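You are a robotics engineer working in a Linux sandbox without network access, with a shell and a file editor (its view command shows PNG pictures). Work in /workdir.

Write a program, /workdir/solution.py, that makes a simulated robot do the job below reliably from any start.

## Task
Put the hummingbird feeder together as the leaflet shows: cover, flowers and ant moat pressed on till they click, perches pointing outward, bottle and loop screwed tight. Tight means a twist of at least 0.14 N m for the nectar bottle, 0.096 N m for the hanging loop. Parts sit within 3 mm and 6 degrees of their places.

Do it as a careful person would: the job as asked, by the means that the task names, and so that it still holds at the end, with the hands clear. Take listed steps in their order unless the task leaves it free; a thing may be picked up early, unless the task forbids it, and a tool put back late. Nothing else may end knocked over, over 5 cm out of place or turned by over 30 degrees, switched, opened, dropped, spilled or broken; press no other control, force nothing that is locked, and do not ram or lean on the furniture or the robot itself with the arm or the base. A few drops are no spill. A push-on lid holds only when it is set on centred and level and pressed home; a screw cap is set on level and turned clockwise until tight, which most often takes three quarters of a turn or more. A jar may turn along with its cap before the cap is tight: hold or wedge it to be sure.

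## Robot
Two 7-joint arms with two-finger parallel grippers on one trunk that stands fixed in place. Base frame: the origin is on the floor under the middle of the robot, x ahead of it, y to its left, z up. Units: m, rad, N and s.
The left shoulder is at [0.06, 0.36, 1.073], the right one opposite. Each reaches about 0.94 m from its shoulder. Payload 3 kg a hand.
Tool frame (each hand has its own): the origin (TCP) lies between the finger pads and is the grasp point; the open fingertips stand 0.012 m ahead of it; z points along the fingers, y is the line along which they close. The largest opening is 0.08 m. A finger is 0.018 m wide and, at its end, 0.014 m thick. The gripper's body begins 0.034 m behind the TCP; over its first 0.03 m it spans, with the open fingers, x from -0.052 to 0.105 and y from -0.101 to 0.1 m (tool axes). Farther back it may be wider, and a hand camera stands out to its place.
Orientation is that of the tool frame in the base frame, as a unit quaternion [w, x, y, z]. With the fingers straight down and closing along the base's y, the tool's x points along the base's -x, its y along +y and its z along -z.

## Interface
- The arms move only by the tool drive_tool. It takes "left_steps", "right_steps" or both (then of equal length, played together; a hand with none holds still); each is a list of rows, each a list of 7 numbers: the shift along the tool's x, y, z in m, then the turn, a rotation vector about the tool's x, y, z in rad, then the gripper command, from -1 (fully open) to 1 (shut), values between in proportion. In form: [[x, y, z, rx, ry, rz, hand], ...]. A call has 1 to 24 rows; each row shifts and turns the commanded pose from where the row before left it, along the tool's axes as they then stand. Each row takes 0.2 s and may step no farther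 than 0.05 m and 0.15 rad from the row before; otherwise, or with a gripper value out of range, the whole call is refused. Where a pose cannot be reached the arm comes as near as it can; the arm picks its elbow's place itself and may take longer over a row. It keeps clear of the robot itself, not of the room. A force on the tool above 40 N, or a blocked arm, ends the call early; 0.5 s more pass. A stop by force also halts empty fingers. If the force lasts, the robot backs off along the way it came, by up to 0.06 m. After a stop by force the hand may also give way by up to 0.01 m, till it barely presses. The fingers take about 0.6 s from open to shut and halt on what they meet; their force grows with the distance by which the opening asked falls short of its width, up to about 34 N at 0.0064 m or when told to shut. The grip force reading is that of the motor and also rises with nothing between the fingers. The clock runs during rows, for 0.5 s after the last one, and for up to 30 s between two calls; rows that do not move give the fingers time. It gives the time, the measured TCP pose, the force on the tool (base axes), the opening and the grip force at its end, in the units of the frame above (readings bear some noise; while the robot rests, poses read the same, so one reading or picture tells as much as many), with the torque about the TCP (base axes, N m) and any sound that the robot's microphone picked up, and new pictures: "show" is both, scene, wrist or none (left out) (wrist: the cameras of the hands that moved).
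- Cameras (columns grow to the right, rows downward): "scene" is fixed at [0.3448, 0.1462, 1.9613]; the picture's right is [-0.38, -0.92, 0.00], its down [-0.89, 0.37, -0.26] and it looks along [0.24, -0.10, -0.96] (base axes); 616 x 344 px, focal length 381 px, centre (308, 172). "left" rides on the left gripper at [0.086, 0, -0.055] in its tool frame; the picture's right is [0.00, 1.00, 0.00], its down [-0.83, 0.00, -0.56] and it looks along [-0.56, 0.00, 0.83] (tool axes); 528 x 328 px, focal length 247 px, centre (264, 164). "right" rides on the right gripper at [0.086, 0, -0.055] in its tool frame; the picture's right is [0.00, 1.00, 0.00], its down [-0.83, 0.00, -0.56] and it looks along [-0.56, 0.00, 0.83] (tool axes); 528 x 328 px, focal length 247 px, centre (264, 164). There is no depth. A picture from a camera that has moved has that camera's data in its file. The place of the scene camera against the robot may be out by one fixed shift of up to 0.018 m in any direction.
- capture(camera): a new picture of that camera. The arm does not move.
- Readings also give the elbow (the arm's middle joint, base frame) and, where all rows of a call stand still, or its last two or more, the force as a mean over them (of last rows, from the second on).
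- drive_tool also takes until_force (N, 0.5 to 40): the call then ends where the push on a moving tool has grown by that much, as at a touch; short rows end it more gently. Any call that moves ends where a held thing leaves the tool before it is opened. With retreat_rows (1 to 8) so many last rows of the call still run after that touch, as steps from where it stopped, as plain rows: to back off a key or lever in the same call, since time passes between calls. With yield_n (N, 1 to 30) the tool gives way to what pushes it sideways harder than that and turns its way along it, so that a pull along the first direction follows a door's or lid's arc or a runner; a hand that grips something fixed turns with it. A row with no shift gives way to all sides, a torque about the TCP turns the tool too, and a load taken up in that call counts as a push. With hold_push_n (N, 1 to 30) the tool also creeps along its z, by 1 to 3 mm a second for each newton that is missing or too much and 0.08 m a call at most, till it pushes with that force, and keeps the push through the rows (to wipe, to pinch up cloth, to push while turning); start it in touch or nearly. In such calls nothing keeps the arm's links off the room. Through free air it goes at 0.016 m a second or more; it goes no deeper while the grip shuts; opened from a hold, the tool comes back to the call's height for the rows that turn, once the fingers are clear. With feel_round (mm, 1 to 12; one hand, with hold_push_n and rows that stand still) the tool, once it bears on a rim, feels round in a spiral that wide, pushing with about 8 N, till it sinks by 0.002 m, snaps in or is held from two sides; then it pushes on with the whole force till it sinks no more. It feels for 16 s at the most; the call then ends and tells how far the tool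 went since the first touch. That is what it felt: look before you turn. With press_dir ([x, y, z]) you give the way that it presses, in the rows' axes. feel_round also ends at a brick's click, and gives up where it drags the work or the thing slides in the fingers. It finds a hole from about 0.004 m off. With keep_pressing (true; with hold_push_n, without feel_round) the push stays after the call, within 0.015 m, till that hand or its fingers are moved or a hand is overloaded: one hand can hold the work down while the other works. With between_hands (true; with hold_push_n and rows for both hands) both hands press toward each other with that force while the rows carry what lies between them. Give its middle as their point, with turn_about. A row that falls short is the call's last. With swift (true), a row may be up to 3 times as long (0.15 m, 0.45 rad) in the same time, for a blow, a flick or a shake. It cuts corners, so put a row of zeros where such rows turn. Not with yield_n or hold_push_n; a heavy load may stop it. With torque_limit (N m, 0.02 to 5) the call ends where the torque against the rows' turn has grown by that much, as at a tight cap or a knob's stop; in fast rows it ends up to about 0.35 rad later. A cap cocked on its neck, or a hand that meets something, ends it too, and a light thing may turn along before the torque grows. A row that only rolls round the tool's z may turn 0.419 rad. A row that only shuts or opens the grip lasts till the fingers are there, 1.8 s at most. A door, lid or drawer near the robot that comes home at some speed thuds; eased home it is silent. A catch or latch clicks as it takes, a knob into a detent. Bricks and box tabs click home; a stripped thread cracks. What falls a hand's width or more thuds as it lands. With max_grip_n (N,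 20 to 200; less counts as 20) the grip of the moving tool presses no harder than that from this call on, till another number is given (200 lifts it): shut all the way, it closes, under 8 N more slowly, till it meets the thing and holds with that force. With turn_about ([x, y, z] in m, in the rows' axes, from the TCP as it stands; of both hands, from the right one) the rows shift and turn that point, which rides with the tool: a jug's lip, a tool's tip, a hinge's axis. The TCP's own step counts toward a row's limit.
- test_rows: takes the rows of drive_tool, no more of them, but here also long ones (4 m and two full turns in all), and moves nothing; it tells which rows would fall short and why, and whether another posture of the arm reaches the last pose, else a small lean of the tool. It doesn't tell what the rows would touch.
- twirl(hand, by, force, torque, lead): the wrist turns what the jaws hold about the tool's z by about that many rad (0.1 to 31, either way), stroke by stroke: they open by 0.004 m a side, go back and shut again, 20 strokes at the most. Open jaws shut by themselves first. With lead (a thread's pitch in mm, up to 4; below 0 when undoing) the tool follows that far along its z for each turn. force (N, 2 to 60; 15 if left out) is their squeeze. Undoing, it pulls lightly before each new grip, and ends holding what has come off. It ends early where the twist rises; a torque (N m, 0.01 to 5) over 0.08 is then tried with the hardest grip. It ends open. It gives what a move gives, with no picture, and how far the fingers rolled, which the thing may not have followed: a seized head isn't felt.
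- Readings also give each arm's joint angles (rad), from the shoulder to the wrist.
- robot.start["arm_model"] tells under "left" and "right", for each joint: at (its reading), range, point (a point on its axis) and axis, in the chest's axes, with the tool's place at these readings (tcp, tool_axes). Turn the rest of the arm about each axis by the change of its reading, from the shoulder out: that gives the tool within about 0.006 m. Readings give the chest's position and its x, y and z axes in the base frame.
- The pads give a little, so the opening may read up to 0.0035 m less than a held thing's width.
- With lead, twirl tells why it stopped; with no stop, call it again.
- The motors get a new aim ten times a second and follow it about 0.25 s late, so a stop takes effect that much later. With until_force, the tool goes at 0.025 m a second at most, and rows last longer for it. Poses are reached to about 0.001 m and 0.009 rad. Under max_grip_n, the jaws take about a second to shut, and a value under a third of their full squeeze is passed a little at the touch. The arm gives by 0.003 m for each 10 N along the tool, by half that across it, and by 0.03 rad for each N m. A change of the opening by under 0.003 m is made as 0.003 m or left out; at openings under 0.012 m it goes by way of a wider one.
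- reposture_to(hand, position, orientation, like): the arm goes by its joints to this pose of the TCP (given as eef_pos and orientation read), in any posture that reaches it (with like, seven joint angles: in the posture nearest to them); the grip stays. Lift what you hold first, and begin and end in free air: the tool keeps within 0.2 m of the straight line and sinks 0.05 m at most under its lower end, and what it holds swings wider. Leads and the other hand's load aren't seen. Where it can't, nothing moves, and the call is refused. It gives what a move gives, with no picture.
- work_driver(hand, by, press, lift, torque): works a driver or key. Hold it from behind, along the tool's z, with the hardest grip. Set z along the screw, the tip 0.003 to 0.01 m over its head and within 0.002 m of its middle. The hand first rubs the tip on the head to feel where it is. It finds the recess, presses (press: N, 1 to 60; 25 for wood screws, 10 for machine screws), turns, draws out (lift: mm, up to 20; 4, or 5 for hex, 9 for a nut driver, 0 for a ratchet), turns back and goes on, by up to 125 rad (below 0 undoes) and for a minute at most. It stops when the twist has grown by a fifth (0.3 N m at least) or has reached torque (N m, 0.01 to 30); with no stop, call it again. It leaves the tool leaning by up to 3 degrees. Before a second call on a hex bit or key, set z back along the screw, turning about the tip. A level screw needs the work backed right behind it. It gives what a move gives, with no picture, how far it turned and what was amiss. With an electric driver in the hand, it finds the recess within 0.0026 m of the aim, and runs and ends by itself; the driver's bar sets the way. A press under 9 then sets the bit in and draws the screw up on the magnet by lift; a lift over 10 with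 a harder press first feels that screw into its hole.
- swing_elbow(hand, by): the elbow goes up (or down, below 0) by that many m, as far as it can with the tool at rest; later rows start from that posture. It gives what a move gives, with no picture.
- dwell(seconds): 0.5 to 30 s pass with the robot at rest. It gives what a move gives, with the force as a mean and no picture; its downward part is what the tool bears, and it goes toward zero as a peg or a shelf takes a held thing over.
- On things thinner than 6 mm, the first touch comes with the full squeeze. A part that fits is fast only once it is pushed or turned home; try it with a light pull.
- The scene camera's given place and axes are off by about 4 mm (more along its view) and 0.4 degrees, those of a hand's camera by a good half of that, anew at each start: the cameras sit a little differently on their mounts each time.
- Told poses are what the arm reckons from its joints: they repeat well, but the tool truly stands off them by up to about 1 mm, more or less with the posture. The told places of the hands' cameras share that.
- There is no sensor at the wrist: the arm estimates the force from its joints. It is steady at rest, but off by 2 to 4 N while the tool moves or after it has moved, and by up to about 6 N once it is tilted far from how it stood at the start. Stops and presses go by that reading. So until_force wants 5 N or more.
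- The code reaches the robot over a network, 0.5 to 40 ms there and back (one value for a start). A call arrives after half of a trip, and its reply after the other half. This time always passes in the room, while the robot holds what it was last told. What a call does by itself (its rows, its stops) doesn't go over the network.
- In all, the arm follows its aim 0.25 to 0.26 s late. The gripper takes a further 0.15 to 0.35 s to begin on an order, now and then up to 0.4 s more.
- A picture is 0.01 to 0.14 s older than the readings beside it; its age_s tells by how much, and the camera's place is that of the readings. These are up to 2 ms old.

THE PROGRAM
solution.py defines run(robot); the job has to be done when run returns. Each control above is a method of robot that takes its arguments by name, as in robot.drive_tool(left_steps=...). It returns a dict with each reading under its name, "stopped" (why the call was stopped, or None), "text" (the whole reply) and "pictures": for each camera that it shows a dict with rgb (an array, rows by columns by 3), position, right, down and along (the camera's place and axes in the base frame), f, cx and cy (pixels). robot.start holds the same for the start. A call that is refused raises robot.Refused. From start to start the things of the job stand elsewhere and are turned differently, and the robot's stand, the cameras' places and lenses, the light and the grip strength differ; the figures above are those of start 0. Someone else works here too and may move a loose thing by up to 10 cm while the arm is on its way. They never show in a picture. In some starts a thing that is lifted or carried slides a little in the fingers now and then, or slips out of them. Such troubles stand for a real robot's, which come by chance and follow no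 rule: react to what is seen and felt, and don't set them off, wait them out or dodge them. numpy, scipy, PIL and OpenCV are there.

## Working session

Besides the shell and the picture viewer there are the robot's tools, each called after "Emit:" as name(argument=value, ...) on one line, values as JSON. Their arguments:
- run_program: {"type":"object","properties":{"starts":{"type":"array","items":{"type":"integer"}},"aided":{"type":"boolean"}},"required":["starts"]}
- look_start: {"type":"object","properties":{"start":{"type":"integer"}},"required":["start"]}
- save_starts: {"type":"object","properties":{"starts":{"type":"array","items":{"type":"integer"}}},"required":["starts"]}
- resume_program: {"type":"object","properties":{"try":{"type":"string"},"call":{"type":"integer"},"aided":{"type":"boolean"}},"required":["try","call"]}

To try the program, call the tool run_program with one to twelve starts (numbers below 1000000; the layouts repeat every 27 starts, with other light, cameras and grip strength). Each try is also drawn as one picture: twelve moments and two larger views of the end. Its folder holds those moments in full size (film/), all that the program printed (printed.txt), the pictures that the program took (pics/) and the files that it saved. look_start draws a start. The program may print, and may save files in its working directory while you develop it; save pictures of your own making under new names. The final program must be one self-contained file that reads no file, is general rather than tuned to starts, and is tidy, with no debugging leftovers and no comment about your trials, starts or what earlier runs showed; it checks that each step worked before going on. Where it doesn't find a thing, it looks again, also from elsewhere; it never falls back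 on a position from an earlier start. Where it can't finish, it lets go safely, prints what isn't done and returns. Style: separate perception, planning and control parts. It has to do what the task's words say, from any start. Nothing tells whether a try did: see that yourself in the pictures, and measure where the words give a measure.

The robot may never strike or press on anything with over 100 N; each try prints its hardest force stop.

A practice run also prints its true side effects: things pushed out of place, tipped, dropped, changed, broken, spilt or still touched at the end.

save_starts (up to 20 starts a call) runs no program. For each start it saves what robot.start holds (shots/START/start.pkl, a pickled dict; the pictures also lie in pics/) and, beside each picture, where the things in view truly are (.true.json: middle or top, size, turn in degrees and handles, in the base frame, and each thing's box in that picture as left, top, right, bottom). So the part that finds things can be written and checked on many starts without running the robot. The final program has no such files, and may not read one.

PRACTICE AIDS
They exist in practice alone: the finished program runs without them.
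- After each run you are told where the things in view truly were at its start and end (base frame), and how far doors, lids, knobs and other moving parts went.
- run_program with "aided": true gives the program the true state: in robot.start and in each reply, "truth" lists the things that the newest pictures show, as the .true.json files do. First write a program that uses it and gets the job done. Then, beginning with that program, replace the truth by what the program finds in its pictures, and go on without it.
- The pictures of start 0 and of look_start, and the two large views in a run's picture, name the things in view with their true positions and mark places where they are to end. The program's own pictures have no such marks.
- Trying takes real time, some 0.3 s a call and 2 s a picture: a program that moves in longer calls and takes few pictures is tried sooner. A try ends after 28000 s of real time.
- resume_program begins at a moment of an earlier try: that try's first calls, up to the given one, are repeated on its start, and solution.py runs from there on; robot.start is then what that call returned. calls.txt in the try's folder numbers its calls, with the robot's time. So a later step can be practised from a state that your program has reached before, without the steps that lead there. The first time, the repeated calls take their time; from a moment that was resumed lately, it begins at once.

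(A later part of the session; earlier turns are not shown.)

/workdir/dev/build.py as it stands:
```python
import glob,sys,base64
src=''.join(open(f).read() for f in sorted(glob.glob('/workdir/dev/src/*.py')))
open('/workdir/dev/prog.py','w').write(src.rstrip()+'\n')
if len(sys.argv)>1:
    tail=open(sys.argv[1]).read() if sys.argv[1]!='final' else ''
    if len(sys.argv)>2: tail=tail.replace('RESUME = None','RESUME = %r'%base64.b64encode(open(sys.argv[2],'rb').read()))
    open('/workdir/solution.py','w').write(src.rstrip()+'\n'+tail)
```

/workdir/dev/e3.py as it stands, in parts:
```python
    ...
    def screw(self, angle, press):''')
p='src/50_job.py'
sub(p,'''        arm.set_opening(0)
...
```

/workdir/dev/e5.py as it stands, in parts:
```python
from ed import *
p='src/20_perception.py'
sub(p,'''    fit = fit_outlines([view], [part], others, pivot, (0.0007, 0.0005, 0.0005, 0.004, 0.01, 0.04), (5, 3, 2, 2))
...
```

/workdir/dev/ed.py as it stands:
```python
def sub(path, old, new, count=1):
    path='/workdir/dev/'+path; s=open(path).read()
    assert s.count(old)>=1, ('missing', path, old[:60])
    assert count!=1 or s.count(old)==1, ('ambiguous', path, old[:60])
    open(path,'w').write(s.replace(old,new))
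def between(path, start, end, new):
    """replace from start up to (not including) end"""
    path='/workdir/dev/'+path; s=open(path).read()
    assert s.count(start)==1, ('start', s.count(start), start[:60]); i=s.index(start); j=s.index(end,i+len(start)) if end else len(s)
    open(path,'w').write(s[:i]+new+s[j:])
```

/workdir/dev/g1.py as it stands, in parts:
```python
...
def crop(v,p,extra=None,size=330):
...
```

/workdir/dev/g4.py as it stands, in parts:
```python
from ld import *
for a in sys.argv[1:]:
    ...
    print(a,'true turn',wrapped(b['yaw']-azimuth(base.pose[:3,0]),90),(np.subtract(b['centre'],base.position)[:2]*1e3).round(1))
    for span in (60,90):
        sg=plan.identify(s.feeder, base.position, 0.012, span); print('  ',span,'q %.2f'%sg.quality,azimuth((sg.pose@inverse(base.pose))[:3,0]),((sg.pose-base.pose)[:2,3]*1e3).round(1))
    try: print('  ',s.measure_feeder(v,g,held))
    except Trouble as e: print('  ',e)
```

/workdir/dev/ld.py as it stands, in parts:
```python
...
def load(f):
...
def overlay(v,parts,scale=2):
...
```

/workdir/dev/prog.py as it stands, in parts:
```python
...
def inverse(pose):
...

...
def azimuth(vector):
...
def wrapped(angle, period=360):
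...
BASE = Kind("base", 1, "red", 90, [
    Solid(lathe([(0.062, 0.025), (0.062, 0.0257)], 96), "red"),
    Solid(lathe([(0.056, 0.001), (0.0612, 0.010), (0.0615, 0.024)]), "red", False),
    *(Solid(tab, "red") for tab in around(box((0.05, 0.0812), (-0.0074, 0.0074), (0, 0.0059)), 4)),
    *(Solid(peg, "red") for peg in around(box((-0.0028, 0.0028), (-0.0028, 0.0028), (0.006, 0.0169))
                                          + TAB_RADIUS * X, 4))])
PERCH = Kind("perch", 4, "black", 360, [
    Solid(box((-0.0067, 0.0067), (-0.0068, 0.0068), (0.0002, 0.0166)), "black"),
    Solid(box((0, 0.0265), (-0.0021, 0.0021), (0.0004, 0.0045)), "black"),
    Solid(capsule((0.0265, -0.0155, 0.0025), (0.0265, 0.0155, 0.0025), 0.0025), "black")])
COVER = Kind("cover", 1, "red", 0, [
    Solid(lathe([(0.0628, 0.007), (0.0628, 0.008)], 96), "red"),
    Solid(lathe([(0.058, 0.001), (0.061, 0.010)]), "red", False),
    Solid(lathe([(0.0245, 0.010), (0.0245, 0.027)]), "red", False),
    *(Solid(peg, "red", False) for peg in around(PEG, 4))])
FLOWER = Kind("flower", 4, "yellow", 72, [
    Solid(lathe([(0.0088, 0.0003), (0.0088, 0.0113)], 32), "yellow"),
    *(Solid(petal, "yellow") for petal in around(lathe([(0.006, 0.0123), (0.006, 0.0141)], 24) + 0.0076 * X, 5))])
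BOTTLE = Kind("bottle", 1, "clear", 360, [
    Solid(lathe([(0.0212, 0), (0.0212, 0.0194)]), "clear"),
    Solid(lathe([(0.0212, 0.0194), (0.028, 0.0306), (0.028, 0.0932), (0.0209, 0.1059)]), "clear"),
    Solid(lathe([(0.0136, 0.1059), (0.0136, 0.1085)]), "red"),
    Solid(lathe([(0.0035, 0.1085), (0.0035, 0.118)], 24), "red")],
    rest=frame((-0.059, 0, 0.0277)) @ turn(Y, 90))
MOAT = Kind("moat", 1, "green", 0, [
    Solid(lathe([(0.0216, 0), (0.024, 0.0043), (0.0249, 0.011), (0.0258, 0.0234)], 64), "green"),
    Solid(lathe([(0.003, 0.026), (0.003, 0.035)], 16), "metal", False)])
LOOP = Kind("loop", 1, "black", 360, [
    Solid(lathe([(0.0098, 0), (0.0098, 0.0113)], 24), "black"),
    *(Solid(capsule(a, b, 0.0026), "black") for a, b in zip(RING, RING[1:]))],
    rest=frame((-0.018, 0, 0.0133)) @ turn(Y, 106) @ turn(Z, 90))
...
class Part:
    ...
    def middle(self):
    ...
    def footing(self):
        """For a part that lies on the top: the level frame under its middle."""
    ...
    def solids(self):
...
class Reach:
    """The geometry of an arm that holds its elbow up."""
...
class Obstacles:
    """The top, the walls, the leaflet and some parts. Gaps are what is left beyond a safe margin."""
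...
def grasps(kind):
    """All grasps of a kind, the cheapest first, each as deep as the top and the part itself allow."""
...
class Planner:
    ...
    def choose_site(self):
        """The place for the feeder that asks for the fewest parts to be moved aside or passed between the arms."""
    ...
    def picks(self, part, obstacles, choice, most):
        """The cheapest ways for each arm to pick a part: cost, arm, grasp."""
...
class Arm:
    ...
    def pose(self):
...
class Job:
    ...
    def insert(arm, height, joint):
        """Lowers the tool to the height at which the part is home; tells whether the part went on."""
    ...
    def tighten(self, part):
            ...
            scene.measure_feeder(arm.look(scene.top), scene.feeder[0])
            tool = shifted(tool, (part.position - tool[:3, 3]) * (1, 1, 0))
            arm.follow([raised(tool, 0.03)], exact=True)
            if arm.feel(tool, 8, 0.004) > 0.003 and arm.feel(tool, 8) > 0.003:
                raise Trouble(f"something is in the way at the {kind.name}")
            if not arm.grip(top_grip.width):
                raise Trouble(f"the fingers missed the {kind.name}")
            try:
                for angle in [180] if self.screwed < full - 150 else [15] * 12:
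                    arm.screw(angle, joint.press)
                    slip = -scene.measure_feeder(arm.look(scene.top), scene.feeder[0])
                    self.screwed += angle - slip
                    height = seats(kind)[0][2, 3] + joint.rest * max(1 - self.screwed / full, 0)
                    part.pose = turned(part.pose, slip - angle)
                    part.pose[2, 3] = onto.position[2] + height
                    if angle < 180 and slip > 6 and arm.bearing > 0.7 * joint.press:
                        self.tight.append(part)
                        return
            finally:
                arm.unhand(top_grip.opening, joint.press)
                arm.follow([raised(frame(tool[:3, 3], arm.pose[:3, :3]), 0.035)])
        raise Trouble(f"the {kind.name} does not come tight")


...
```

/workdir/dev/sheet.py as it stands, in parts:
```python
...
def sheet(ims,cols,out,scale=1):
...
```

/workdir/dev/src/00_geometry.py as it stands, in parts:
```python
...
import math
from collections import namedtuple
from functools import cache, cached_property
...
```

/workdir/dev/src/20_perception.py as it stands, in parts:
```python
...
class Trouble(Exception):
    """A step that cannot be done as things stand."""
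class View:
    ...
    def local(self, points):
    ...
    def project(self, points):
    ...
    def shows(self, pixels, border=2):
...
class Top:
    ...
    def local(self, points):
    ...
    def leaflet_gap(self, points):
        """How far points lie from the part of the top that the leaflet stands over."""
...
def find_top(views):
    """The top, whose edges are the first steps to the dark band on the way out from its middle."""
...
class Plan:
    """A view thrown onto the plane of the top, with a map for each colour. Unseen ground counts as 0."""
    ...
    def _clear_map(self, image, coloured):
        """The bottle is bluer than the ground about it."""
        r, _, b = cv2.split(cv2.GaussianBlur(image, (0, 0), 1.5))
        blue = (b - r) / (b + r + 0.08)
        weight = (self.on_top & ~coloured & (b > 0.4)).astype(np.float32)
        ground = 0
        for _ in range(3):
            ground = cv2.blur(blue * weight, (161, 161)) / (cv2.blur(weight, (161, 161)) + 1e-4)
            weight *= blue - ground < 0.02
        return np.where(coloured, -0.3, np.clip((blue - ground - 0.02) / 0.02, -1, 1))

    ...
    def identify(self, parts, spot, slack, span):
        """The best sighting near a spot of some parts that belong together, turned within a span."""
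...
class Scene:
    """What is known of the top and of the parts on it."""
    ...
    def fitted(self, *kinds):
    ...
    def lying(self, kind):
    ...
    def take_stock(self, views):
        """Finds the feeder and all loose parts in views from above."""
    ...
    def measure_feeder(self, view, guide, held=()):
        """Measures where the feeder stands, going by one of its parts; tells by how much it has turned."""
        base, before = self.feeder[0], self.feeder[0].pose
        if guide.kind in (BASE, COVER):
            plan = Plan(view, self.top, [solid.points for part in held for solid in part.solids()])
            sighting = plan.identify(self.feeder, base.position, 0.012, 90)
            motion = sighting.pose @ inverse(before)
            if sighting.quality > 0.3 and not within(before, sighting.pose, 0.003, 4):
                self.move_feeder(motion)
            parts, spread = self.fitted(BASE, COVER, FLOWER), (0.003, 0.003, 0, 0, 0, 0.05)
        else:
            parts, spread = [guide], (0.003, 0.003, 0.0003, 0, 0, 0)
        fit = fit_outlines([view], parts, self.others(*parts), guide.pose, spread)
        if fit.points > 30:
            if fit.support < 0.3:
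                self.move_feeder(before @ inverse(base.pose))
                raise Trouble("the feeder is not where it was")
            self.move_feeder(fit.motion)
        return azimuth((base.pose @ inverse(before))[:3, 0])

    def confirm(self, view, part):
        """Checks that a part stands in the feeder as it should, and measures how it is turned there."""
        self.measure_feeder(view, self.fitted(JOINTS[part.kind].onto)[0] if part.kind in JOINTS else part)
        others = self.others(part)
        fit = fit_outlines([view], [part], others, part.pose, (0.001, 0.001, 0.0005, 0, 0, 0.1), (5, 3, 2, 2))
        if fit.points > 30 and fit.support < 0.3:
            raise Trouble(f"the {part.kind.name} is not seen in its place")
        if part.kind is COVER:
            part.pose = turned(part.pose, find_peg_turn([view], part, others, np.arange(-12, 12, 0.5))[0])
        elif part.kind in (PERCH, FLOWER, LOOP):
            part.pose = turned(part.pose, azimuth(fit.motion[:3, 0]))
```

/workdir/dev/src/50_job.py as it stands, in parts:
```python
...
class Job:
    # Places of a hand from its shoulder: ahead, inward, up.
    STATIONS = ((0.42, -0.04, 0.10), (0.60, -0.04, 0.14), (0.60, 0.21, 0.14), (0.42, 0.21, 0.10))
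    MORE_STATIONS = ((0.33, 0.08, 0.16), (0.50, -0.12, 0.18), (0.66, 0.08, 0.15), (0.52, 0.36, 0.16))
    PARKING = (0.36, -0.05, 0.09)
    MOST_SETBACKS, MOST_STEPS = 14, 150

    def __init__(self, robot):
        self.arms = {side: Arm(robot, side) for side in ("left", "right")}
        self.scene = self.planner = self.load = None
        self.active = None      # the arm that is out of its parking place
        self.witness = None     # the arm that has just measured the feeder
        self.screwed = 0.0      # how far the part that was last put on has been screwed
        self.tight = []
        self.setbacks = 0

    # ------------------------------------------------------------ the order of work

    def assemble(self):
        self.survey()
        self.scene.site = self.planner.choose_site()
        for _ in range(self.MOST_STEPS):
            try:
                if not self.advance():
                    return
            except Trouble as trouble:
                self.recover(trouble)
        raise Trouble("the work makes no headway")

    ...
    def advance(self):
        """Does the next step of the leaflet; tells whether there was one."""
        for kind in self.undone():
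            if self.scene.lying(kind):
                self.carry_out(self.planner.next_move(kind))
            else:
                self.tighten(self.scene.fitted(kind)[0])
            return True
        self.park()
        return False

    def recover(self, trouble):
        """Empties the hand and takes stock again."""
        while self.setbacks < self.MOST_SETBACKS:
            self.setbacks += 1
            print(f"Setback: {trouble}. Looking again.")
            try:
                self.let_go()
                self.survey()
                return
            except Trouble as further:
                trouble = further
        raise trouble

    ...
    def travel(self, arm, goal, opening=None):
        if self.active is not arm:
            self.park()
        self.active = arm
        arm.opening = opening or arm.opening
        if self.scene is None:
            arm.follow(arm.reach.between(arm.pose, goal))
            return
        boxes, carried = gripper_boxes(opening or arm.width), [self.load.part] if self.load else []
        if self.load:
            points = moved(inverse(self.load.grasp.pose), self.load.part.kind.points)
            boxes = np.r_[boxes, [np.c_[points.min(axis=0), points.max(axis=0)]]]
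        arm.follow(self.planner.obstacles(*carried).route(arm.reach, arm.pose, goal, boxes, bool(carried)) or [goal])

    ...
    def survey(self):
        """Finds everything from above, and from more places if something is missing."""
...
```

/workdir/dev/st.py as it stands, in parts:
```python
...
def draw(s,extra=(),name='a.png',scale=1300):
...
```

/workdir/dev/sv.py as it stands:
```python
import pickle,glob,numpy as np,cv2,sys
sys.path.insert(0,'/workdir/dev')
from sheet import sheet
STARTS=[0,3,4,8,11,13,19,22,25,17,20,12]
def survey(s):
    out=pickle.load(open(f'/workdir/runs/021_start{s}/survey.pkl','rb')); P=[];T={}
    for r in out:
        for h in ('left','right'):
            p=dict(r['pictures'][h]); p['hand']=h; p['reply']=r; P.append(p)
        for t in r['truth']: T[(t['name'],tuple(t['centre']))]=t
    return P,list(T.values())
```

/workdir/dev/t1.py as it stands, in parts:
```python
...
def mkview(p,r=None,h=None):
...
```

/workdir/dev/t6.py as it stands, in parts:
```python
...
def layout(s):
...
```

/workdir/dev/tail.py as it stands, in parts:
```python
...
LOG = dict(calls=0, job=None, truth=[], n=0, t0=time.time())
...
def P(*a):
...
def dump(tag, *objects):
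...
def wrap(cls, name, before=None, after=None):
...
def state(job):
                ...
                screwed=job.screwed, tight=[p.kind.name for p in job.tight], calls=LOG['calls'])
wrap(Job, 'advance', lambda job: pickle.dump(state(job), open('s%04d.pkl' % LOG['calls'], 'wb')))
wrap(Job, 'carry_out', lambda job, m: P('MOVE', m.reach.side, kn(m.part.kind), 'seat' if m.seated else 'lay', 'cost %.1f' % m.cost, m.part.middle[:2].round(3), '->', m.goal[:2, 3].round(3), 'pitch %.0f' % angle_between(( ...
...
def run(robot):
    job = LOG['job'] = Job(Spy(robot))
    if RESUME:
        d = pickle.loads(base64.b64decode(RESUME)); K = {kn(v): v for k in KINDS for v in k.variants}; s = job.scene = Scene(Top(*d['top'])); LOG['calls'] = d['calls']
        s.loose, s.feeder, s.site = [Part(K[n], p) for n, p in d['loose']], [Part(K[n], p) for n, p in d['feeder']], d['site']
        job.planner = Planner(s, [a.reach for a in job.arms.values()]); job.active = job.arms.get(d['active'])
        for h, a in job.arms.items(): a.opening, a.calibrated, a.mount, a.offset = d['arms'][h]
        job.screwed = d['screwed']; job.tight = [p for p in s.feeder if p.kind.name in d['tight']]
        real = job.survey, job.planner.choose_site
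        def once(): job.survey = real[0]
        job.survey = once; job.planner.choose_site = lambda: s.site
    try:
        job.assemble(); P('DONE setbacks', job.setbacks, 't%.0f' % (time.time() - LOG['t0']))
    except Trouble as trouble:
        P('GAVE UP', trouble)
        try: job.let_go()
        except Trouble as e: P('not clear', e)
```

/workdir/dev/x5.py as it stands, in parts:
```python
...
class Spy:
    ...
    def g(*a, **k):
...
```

View /workdir/dev/a.png

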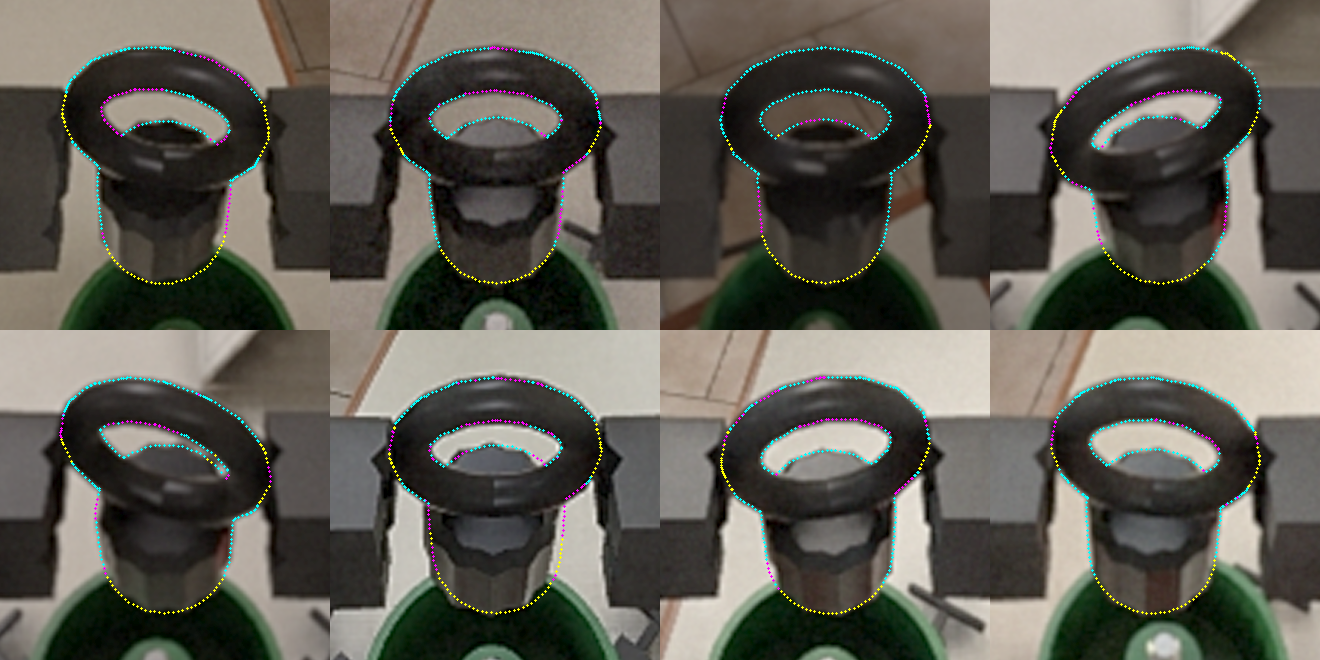

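```bash
cd /workdir/dev; cat > e6.py <<'EOF'
from ed import *
p='src/20_perception.py'
sub(p,'''            plan = Plan(view, self.top, [solid.points for part in held for solid in part.solids()])
            sighting = plan.identify(self.feeder, base.position, 0.012, 90)
''','''            hiding = [solid.points for part in [*held, *self.fitted(BOTTLE, MOAT, LOOP)] for solid in part.solids()]
            sighting = Plan(view, self.top, hiding).identify(self.fitted(BASE, PERCH, COVER, FLOWER), base.position, 0.012, 90)
''')
p='src/50_job.py'
sub(p,'''                for angle in [180] if self.screwed < full - 150 else [15] * 12:
''','''                run_up = 15 * int(np.clip((full - 45 - self.screwed) // 15, 0, 12))
                for angle in [run_up] * (run_up > 0) + [15] * (12 - run_up // 15):
''')
sub(p,'if angle < 180 and slip > 6 and','if angle == 15 and slip > 6 and')
sub('g4.py','''    for span in (60,90):
        sg=plan.identify(s.feeder, base.position, 0.012, span); print('  ',span,'q %.2f'%sg.quality,azimuth((sg.pose@inverse(base.pose))[:3,0]),((sg.pose-base.pose)[:2,3]*1e3).round(1))
''','')
EOF
python e6.py; python build.py; python g4.py 030_start3:496 030_start6:477
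cat > g5.py <<'EOF'
from ld import *
import prog,collections
# all feeder dumps: new result against truth
E=collections.defaultdict(list)
for f in sorted(glob.glob('/workdir/runs/%s*/d*_feeder.pkl'%sys.argv[1]))[int(sys.argv[2])::2]:
    o,t=load(f); s,v,g,*held=o; b=[x for x in t if 'base' in x['name']]
    if not b or not s.fitted(BOTTLE) or g.kind is not BASE: continue
    try: s.measure_feeder(v,g,held)
    except Trouble as e: print(f,e); continue
    base=s.feeder[0]; e=np.r_[(base.position-b[0]['centre'])[:2]*1e3,wrapped(azimuth(base.pose[:3,0])-b[0]['yaw'],90)]
    E[f.split('/')[3]].append(e)
    if np.abs(e).max()>3: print(f,e.round(1))
for k,e in E.items(): print(k,len(e),np.mean(e,0).round(1),np.std(e,0).round(1))
EOF
(OMP_NUM_THREADS=1 python g5.py 030 0 > o0.txt &  OMP_NUM_THREADS=1 python g5.py 030 1 > o1.txt; wait); cat o0.txt o1.txt
python - <<'EOF'
import sys; sys.path.insert(0,'/workdir/dev')
from g1 import *
o,t=load('/workdir/runs/030_start9/d0129_feeder.pkl'); s,v,g=o
sheet([overlay(v,s.feeder,2),crop(v,s.feeder[-1],size=656)],2,'/workdir/dev/a.png')
EOF
```

```text
030_start3:496 true turn -13.425198324626024 [0.6 0.7]
   -14.91044025105129
030_start6:477 true turn -36.11040342777173 [ 0.8 -0. ]
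   -37.9738604246578
/workdir/runs/030_start6/d0546_feeder.pkl [-0.1  0.2 -3.8]
/workdir/runs/030_start6/d0579_feeder.pkl [ 0.3  0.9 -4.3]
/workdir/runs/030_start6/d0613_feeder.pkl [-0.4  0.6 -4.7]
/workdir/runs/030_start6/d0773_feeder.pkl [-2.   0.7 -4.3]
/workdir/runs/030_start6/d0786_feeder.pkl [-2.5  1.1 -4.5]
/workdir/runs/030_start6/d0799_feeder.pkl [-1.8  0.9 -4.6]
/workdir/runs/030_start6/d0812_feeder.pkl [-1.7  1.  -4.2]
/workdir/runs/030_start6/d0825_feeder.pkl [-1.7  1.4 -4.3]
/workdir/runs/030_start6/d0838_feeder.pkl [-2.1  1.6 -5.2]
/workdir/runs/030_start6/d0851_feeder.pkl [ 0.2 -0.1 -5.1]
030_start11 12 [ 0.7  0.3 -0.6] [0.6 0.6 0.6]
030_start12 12 [ 0.4 -1.  -0.7] [0.4 0.5 0.5]
030_start13 12 [-0.3 -0.2 -0.6] [0.3 0.3 0.1]
030_start3 13 [-0.7 -1.3 -1.5] [0.6 0.5 0.8]
030_start6 18 [-1.   0.4 -2.8] [0.8 0.7 2.1]
030_start7 12 [ 0.4  0.7 -0.5] [0.5 0.3 0.4]
030_start9 12 [-0.2  0.7 -0. ] [0.3 0.4 0.5]
/workdir/runs/030_start6/d0538_feeder.pkl [ 0.8  1.1 -3.3]
/workdir/runs/030_start6/d0571_feeder.pkl [-0.   0.9 -4.1]
/workdir/runs/030_start6/d0605_feeder.pkl [-0.1  1.1 -4.4]
/workdir/runs/030_start6/d0765_feeder.pkl [ 0.3  0.4 -4.7]
/workdir/runs/030_start6/d0778_feeder.pkl [ 1.1 -0.1 -5.1]
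/workdir/runs/030_start6/d0791_feeder.pkl [ 0.7 -0.1 -4.6]
/workdir/runs/030_start6/d0804_feeder.pkl [ 0.7  0.2 -4.7]
/workdir/runs/030_start6/d0817_feeder.pkl [ 0.9 -0.9 -4.4]
/workdir/runs/030_start6/d0830_feeder.pkl [ 0.9  0.4 -5.1]
/workdir/runs/030_start6/d0843_feeder.pkl [ 1.4  0.5 -4.2]
030_start11 13 [ 0.5  0.  -0.5] [0.7 0.6 0.5]
030_start12 12 [-0.2 -1.2 -0.9] [0.4 0.5 0.5]
030_start13 12 [-0.5 -0.1 -0.7] [0.4 0.3 0.2]
030_start3 14 [ 0.1 -1.3 -1.4] [0.5 0.5 0.6]
030_start6 17 [ 0.1  0.7 -3. ] [0.8 0.9 1.9]
030_start7 12 [ 0.   0.8 -0.6] [0.5 0.4 0.3]
030_start9 12 [-0.2  1.   0.1] [0.2 0.3 0.4]
```

View /workdir/dev/a.png

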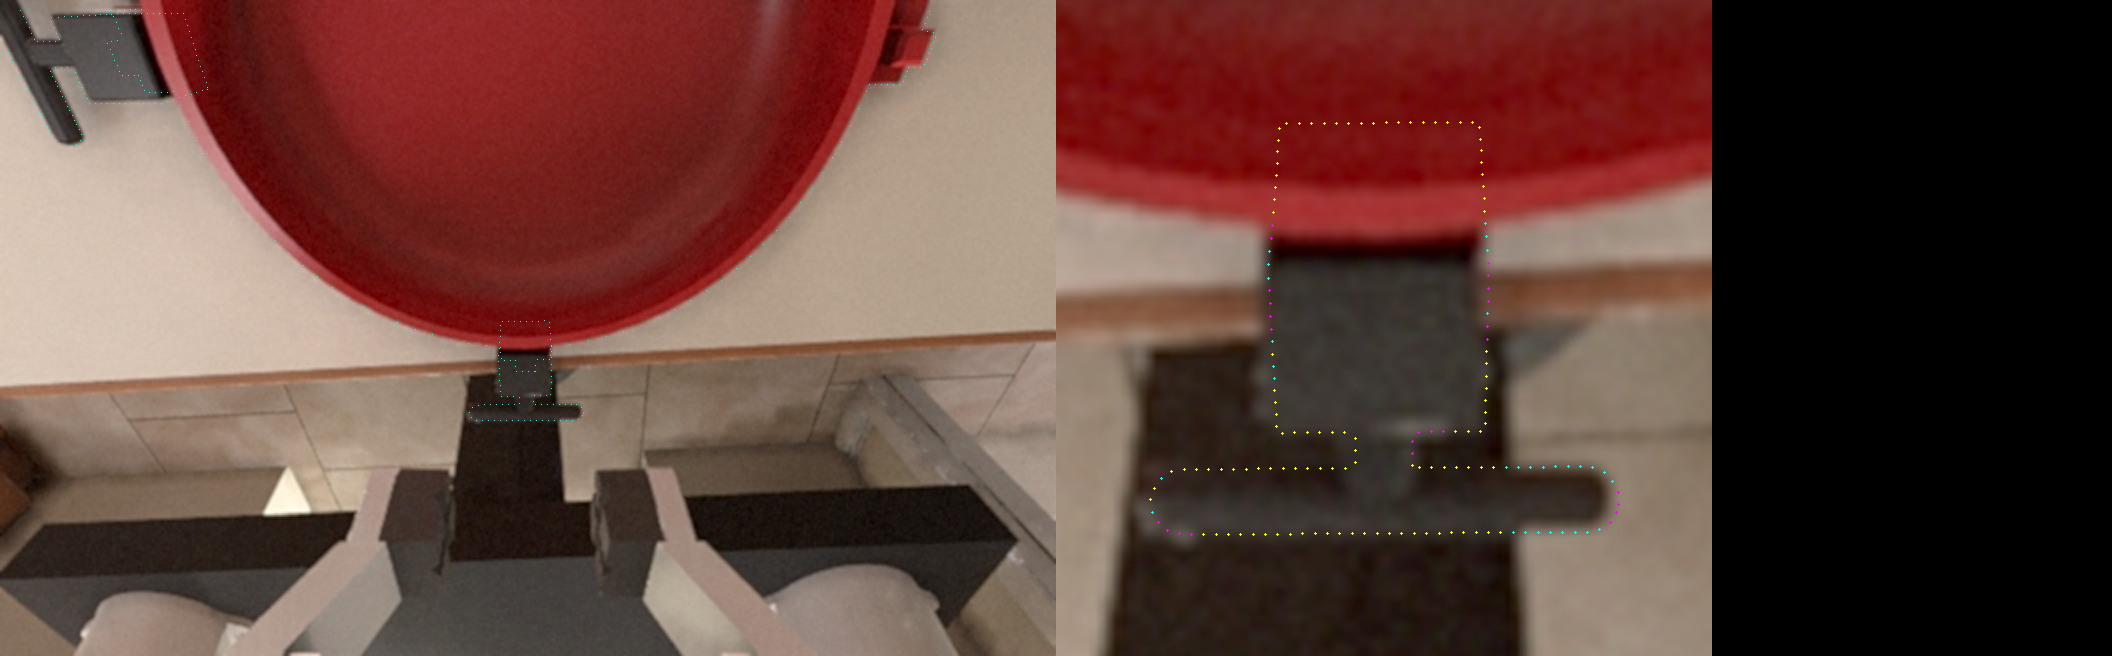

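```bash
cd /workdir/dev; cat > e7.py <<'EOF'
from ed import *
p='src/20_perception.py'
sub(p,'''        if fit.points > 30 and fit.support < 0.3:
            raise Trouble(f"the {part.kind.name} is not seen''','''        if fit.points > 30 and fit.support < 0.22:
            raise Trouble(f"the {part.kind.name} is not seen''')
sub(p,'''        elif part.kind in (PERCH, FLOWER, LOOP):''','''        elif part.kind in (PERCH, FLOWER, LOOP) and fit.support > 0.4:''')
p='src/50_job.py'
sub(p,'''    MOST_SETBACKS, MOST_STEPS = 14, 150
''','''    MOST_SETBACKS = 8       # while one part is put in its place
    MOST_STEPS = 200
''')
sub(p,'''        self.setbacks = 0

''','''        self.setbacks = Counter()       # by the number of parts that were in place

''')
sub(p,'''        self.survey()
        self.scene.site = self.planner.choose_site()
        for _ in''','''        for _ in''')
sub(p,'''        """Does the next step of the leaflet; tells whether there was one."""
''','''        """Does the next step of the leaflet; tells whether there was one."""
        if self.scene is None:
            self.survey()
        if self.scene.site is None:
            self.scene.site = self.planner.choose_site()
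''')
sub(p,'''        while self.setbacks < self.MOST_SETBACKS:
            self.setbacks += 1
''','''        stage = len(self.scene.feeder) if self.scene else 0
        while self.setbacks[stage] < self.MOST_SETBACKS:
            self.setbacks[stage] += 1
''')
sub(p,'''                if self.scene is None:
                    self.scene = Scene(find_top(views))''','''                if self.scene is None or self.scene.site is None:
                    self.scene = Scene(find_top(views))''')
sub('src/00_geometry.py','from collections import namedtuple','from collections import Counter, namedtuple')
sub('tail.py','''        real = job.survey, job.planner.choose_site
        def once(): job.survey = real[0]
        job.survey = once; job.planner.choose_site = lambda: s.site
''','')
sub('tail.py',"wrap(Job, 'advance', lambda job: pickle.dump(state(job), open('s%04d.pkl' % LOG['calls'], 'wb')))","wrap(Job, 'advance', lambda job: job.scene and pickle.dump(state(job), open('s%04d.pkl' % LOG['calls'], 'wb')))")
sub('tail.py',"P('DONE setbacks', job.setbacks,","P('DONE setbacks', job.setbacks.total(),")
EOF
python e7.py; python build.py; (OMP_NUM_THREADS=1 timeout 560 python t6.py $(seq 0 2 26) > o0.txt 2>&1 &  OMP_NUM_THREADS=1 timeout 560 python t6.py $(seq 1 2 26) > o1.txt 2>&1; wait); cat o0.txt o1.txt | sort -n | cut -c1-260
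```

```text
0 [ 0.66 -0.07] ['l', 'r'] Rcov~0.0 Rbas>0.0 Lper>0.6 Lper>0.7 Rper>0.8 Lper>1.9 Rcov>0.0 Lflo>0.7 Lflo>1.0 Lflo>1.0 Rflo>1.5 Rbot>1.7 Rmoa>0.6 Rloo>0.4 | 19s 3.5
1 [ 0.6  -0.06] ['l', 'r'] Rcov~0.0 Rbas>0.0 Lper>0.6 Rper>0.6 Lper>0.6 Lper>0.9 Rcov>0.0 Lflo>0.7 Lflo>0.7 Lflo>1.0 Lflo>1.1 Rbot~1.0 Rbot>0.1 Rmoa>0.3 Rloo>0.6 | 24s 4.5
2 [0.66 0.02] ['l', 'r'] Rcov~0.0 Rbas>0.0 Lper>0.6 Rper>0.6 Lper>0.9 Lper>0.9 Rcov>0.0 Lflo>0.7 Lflo>0.7 Lflo>0.9 Rflo>1.0 Rbot~0.5 Rbot>0.0 Rmoa~1.6 Rmoa>0.0 Rloo>1.3 | 20s 3.4
3 [ 0.65 -0.06] ['l', 'r'] Rcov~0.0 Rflo~0.0 Rflo~0.0 Rbas>0.1 Rper>0.6 Lper>0.6 Lper>0.9 Rper>1.6 Rcov>0.0 Rflo>0.7 Rflo>0.7 Lflo>1.0 Lflo>1.0 Rbot>0.5 Rmoa>0.0 Rloo~0.0 Rloo>0.0 | 30s 5.3
4 [ 0.7  -0.01] ['l', 'r'] Rcov~0.4 Rmoa~0.0 Rbas>1.3 Lper>0.9 Lper>1.0 Lper>1.5 Lper~0.7 Lper>1.5 Rcov>0.0 Lflo>0.7 Lflo>0.9 Lflo>0.9 Lflo>1.0 Rbot~0.3 Rbot>0.0 Rmoa>0.0 Rloo~0.5 Rloo>0.0 | 22s 3.7
5 [ 0.7  -0.43] ['r'] Rmoa~0.0 Rbas>0.0 Rper>1.8 Lper~0.3 Rper>0.6 Lper~1.2 Rper>0.6 Lper~0.0 Rper>0.9 Rcov>0.0 Rflo>0.8 Rflo>0.9 Rflo>1.3 Lflo~0.0 Rflo>0.7 Rbot~0.7 Rbot>0.0 Rmoa>0.0 Rloo~1.6 Rloo>0.0 | 103s 3.2
6 [ 0.6  -0.06] ['l', 'r'] Rcov~0.0 Rbas>0.0 Lper>0.9 Lper>0.9 Rper>2.1 Rper~1.1 Rper>0.9 Rcov>0.0 Lflo>0.7 Lflo>0.7 Lflo>1.0 Lflo>1.1 Rbot>0.1 Rmoa>0.0 Rloo>0.4 | 26s 5.0
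7 [ 0.62 -0.09] ['l', 'r'] Rcov~0.0 Rbas>0.0 Lper>0.6 Lper>0.7 Rper~1.0 Rper>0.6 Lper~0.9 Lper>1.2 Rcov>0.0 Lflo>0.7 Rflo>0.9 Lflo>1.1 Lflo>1.1 Rbot~0.3 Rbot>0.0 Rmoa>0.5 Rloo>1.3 | 28s 6.0
8 [ 0.57 -0.09] ['l', 'r'] Rcov~0.0 Rmoa~0.0 Rbas>0.0 Lper>0.6 Lper>0.7 Rper>1.9 Lper>2.0 Rcov>0.0 Lflo>0.8 Lflo>0.8 Lflo>1.0 Lflo>1.3 Rbot~2.9 Rbot>0.3 Rmoa>0.0 Rloo>0.2 | 24s 5.0
9 [ 0.6  -0.06] ['l', 'r'] Rcov~0.0 Rbas>0.0 Lper>0.6 Lper>0.9 Rper~1.3 Rper>0.6 Lper~0.4 Rper>1.1 Rcov>0.0 Lflo>0.7 Lflo>0.7 Lflo>1.0 Lflo>1.1 Rbot>0.4 Rmoa>0.3 Rloo~0.1 Rloo>0.1 | 25s 4.8
10 [ 0.65 -0.01] Rcov~0.0 Rbas>0.0 Rper>0.9 Lper~1.0 Lper>0.6 Rper~1.1 Rper>0.6 FAIL no arm can get the perch to its place
11 [ 0.7 -0. ] ['l', 'r'] Rper~1.1 Rcov~0.5 Rbas>0.0 Lper>0.6 Rper>0.6 Lper>0.6 Lper>1.6 Rcov>0.3 Lflo>0.7 Lflo>0.9 Lflo>1.0 Lflo>1.2 Rbot~3.7 Rbot>0.0 Rmoa>0.8 Rloo~3.0 Rloo>0.0 | 19s 2.6
12 [ 0.56 -0.09] ['l', 'r'] Rcov~0.0 Rbas>0.0 Rper>0.9 Lper>1.0 Rper~1.1 Rper>0.6 Lper~1.1 Lper>0.6 Rcov>0.0 Lflo>0.8 Lflo>0.8 Lflo>1.0 Lflo>1.2 Rbot>2.2 Rmoa>0.0 Rloo>0.3 | 27s 6.7
13 [ 0.68 -0.41] ['r'] Rmoa~0.0 Rbas>0.0 Rper>1.0 Rper>1.1 Rper>2.3 Lper~0.6 Rper>1.4 Rcov>0.0 Rflo>0.7 Rflo>0.7 Rflo>1.0 Rflo>1.3 Rbot~2.2 Rbot>0.0 Rmoa>0.0 Rloo~1.2 Rloo>0.2 | 21s 3.8
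14 [ 0.62 -0.09] ['l', 'r'] Rcov~0.3 Rbas>0.0 Lper>0.6 Lper>0.7 Lper~1.1 Rper>0.9 Lper~0.6 Lper>1.2 Rcov>0.2 Lflo>0.7 Lflo>1.0 Lflo>1.1 Lflo>1.1 Rbot~1.8 Lbot>0.1 Rmoa>0.0 Rloo~0.0 Rloo>0.0 | 26s 5.2
15 [ 0.65 -0.  ] ['l', 'r'] Rper~0.3 Rcov~1.1 Rflo~0.1 Rbas>0.0 Lper>0.6 Rper>0.6 Lper>0.6 Lper>0.9 Rcov>0.6 Rflo>0.7 Lflo>0.7 Lflo>0.9 Lflo>1.0 Rbot>0.1 Rmoa>0.0 Rloo~0.0 Rloo>0.0 | 23s 4.1
16 [ 0.65 -0.04] ['l', 'r'] Rcov~0.0 Rbas>0.0 Lper>0.9 Lper>1.1 Lper>2.7 Rper~1.0 Rper>0.9 Rcov>0.0 Lflo>0.7 Lflo>0.7 Lflo>1.0 Lflo>1.1 Rbot>0.6 Rmoa>0.6 Rloo>0.5 | 27s 6.4
17 [ 0.72 -0.39] Rbas>0.0 Rper>0.6 Rper~1.0 Rper>0.6 Lper~0.4 Rper>1.6 Lper~0.5 Rper>2.1 Rcov>0.0 Rflo>0.8 Rflo>1.3 Lflo~0.0 Rflo>0.7 Lflo~0.0 Rflo>0.9 Rbot>0.5 Rmoa>0.0 FAIL no arm can get the loop to its place
18 [ 0.56 -0.09] ['l', 'r'] Rcov~0.3 Rbas>0.0 Lper>0.6 Lper>0.7 Lper>1.2 Rper~1.9 Rper>0.6 Rcov>0.2 Rflo>0.7 Lflo>0.8 Lflo>1.0 Lflo>1.2 Rbot>0.0 Rmoa>0.0 Rloo~0.0 Rloo>0.0 | 23s 4.8
19 [ 0.57 -0.5 ] ['r'] Rbas>0.0 Rper>0.6 Rper>0.6 Rper>0.9 Lper~1.0 Rper>0.9 Rcov>0.0 Rflo>0.7 Rflo>0.8 Rflo>1.1 Lflo~0.3 Rflo>1.2 Rbot>0.0 Rmoa>0.0 Rloo~0.2 Rloo>0.0 | 20s 3.2
20 [0.65 0.04] ['l', 'r'] Rper~0.0 Rper~1.1 Rflo~0.0 Lflo~0.0 Rbas>0.0 Lper>0.6 Rper>0.6 Rper>0.6 Rper>1.2 Rcov>0.0 Lflo>0.7 Lflo>0.7 Lflo>0.9 Rflo>1.0 Rbot>0.1 Rmoa>0.2 Rloo>0.3 | 29s 3.2
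21 [ 0.6  -0.06] ['l', 'r'] Rcov~0.0 Rbas>0.0 Lper>0.6 Lper>0.6 Lper>1.1 Rper~1.7 Rper>0.6 Rcov>0.0 Lflo>0.7 Lflo>0.7 Lflo>1.0 Lflo>1.1 Rbot~0.7 Rbot>0.4 Rmoa>0.0 Rloo>0.0 | 21s 4.7
22 [ 0.62 -0.07] ['l', 'r'] Lcov~0.0 Rbas>0.0 Lper>0.6 Lper>0.8 Rper~1.0 Rper>0.9 Lper~1.1 Lper>1.2 Lcov>0.1 Lflo>0.8 Lflo>0.8 Lflo>1.0 Lflo>1.2 Rbot~0.3 Rbot>0.0 Rmoa>0.0 Rloo~0.0 Rloo>0.0 | 21s 4.0
23 [ 0.6  -0.06] ['l', 'r'] Rcov~0.3 Rbas>0.0 Lper>0.6 Lper>0.6 Lper>1.4 Rper~0.9 Rper>1.6 Rcov>0.3 Lflo>0.7 Lflo>0.7 Lflo>1.0 Lflo>1.1 Rbot>0.0 Rmoa>0.0 Rloo>0.0 | 24s 5.3
24 [ 0.6  -0.06] ['l', 'r'] Rper~0.6 Rcov~0.7 Rbas>0.0 Lper>0.6 Rper>0.6 Lper>0.9 Lper~0.8 Lper>0.9 Rcov>0.3 Lflo>0.7 Lflo>0.7 Lflo>1.0 Lflo>1.1 Rbot>0.3 Rmoa>0.0 Rloo>0.0 | 28s 5.5
25 [ 0.67 -0.06] ['l', 'r'] Lcov~0.0 Rflo~0.0 Rmoa~0.0 Rbas>0.0 Lper>0.6 Lper>0.6 Lper~0.3 Lper>1.5 Lper~0.8 Lper>1.7 Lcov>0.0 Rflo>0.7 Lflo>1.0 Lflo>1.0 Lflo>1.2 Rbot>0.0 Rmoa>0.0 Rloo~0.0 Rloo>0.0 | 21s 3.3
26 [0.65 0.08] ['l', 'r'] Lper~0.0 Rcov~0.0 Rbas>0.0 Lper>0.6 Lper>0.6 Lper>2.0 Rper~2.4 Rper>1.3 Rcov>0.1 Lflo>0.7 Lflo>0.7 Lflo>0.9 Lflo>1.1 Rbot>0.1 Rmoa>0.3 Rloo~0.0 Rloo>0.1 | 30s 4.8
```

```bash
cd /workdir/dev; cat > d2.py <<'EOF'
from st import *
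from t6 import layout
ims=[]
for n in map(int,sys.argv[1:]):
    st,sc=layout(n); ims.append(draw(sc,scale=800)); pl=Planner(sc,[Reach(st,h) for h in ('left','right')])
    for p in sc.loose:
        if not pl.picks(p,Obstacles(sc.top,[]),grasps(p.kind),1): print(n,p.kind.name,p.middle.round(3),'yaw',round(azimuth(p.footing[:3,0])),'local',sc.top.local(p.middle).round(3),'leaf gap',sc.top.leaflet_gap(p.middle).round(3),sc.top.leaflet.round(3)[:,:2].tolist())
sheet(ims,2,'a.png')
EOF
python d2.py 10 17 5
```

```text
10 perch [ 0.858 -0.087  0.891] yaw -57 local [0.297 0.432 0.006] leaf gap 0.037 [[0.771, -0.05], [0.771, 0.378], [0.968, 0.378], [0.968, -0.05]]
17 loop [ 0.938 -0.181  0.894] yaw -74 local [0.325 0.419 0.009] leaf gap 0.027 [[0.823, -0.154], [0.823, 0.274], [1.02, 0.274], [1.02, -0.154]]
```

View /workdir/dev/a.png

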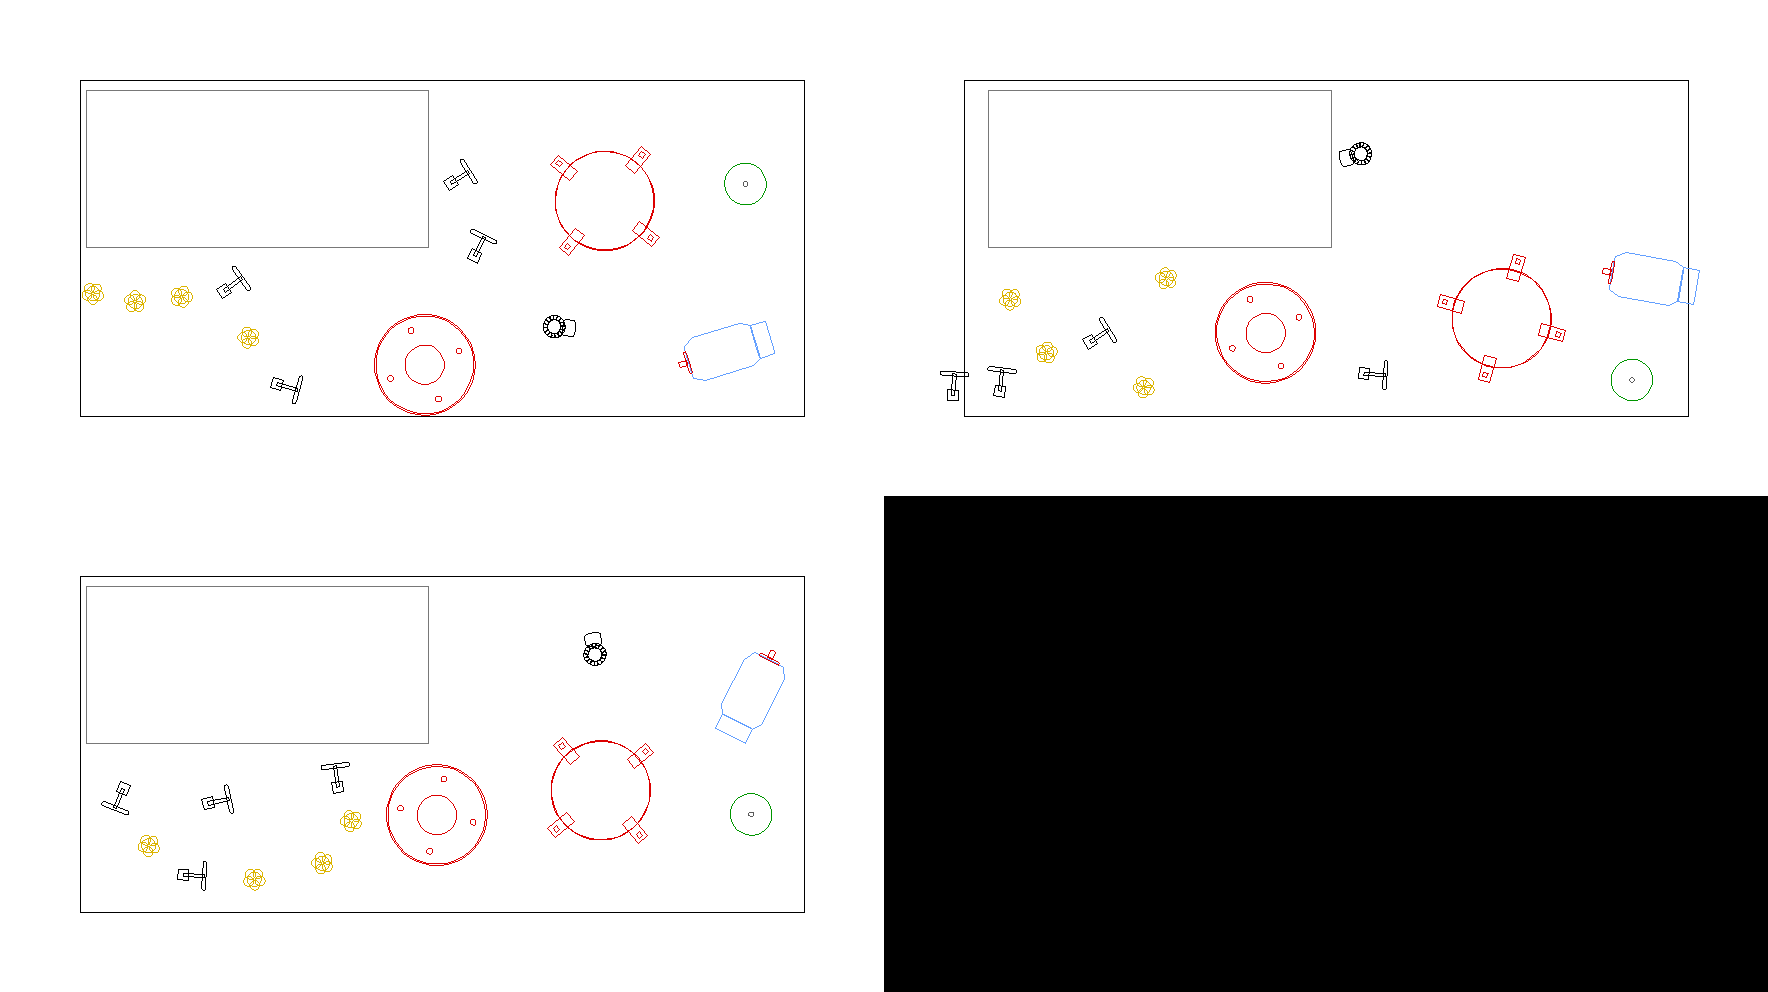

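Emit:
look_start(start=17)

```text
clock: 0.0
left_eef_pos: [0.4926, 0.186, 1.2084]
left_orientation: [0.0, 0.0, 1.0, 0.0]
left_wrist_force: [0.0, 0.0, 0.0]
left_ft_torque: [0.0, 0.0, 0.0]
left_width: 0.08
left_gripper_force: 0.0
left_joint angles: [0.18, -0.304, 0.175, 2.039, 0.052, 1.401, 0.337]
left_elbow: [0.0411, 0.349, 1.3989]
right_eef_pos: [0.5526, -0.3, 1.1631]
right_orientation: [0.0, 0.001, 1.0, 0.0]
right_wrist_force: [0.0, 0.0, 0.0]
right_ft_torque: [0.0, 0.0, 0.0]
right_width: 0.08
right_gripper_force: 0.0
right_joint angles: [0.049, -0.204, 0.066, 2.061, 0.014, 1.286, 0.112]
right_elbow: [0.0761, -0.3542, 1.3991]
chest position: [-0.0, -0.0001, 1.0731]
chest axes: [[1.0, 0.0, 0.0], [0.0, 1.0, 0.0], [0.0, 0.0, 1.0]]
pictures: runs/034_start17/pics/000_scene.png, runs/034_start17/pics/000_right.png, runs/034_start17/pics/000_left.png
```

```bash
cd /workdir/dev; cat > d3.py <<'EOF'
from st import *
from t1 import survey, mkview
P,T=survey(17); V=[mkview(p) for p in P]; top=find_top(V); sc=Scene(top); sc.take_stock(V)
print(top.leaflet.round(3),top.pose[:3,3],top.size,[t['centre'] for t in T if 'leaflet' in t['name'] or 'loop' in t['name']])
pickle.dump(dict(top=(top.pose,*top.size,top.leaflet),loose=[(p.kind.name,p.pose) for p in sc.loose],feeder=[],site=None),open('/workdir/runs/021_start17/s0000.pkl','wb'))
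ims=[overlay(v,sc.loose,2) for v in V if v.shows(v.project(sc.lying(LOOP)[0].middle))]
sheet(ims[:4],2,'a.png',0.8)
EOF
python d3.py
```

```text
[[ 0.822 -0.122  0.886]
 [ 0.826  0.306  0.886]
 [ 0.98   0.305  1.156]
 [ 0.976 -0.123  1.156]] [ 0.61758065 -0.56750156  0.886     ] [0.417 0.897] [[0.939, -0.185, 0.893], [0.922, 0.093, 1.018]]
```

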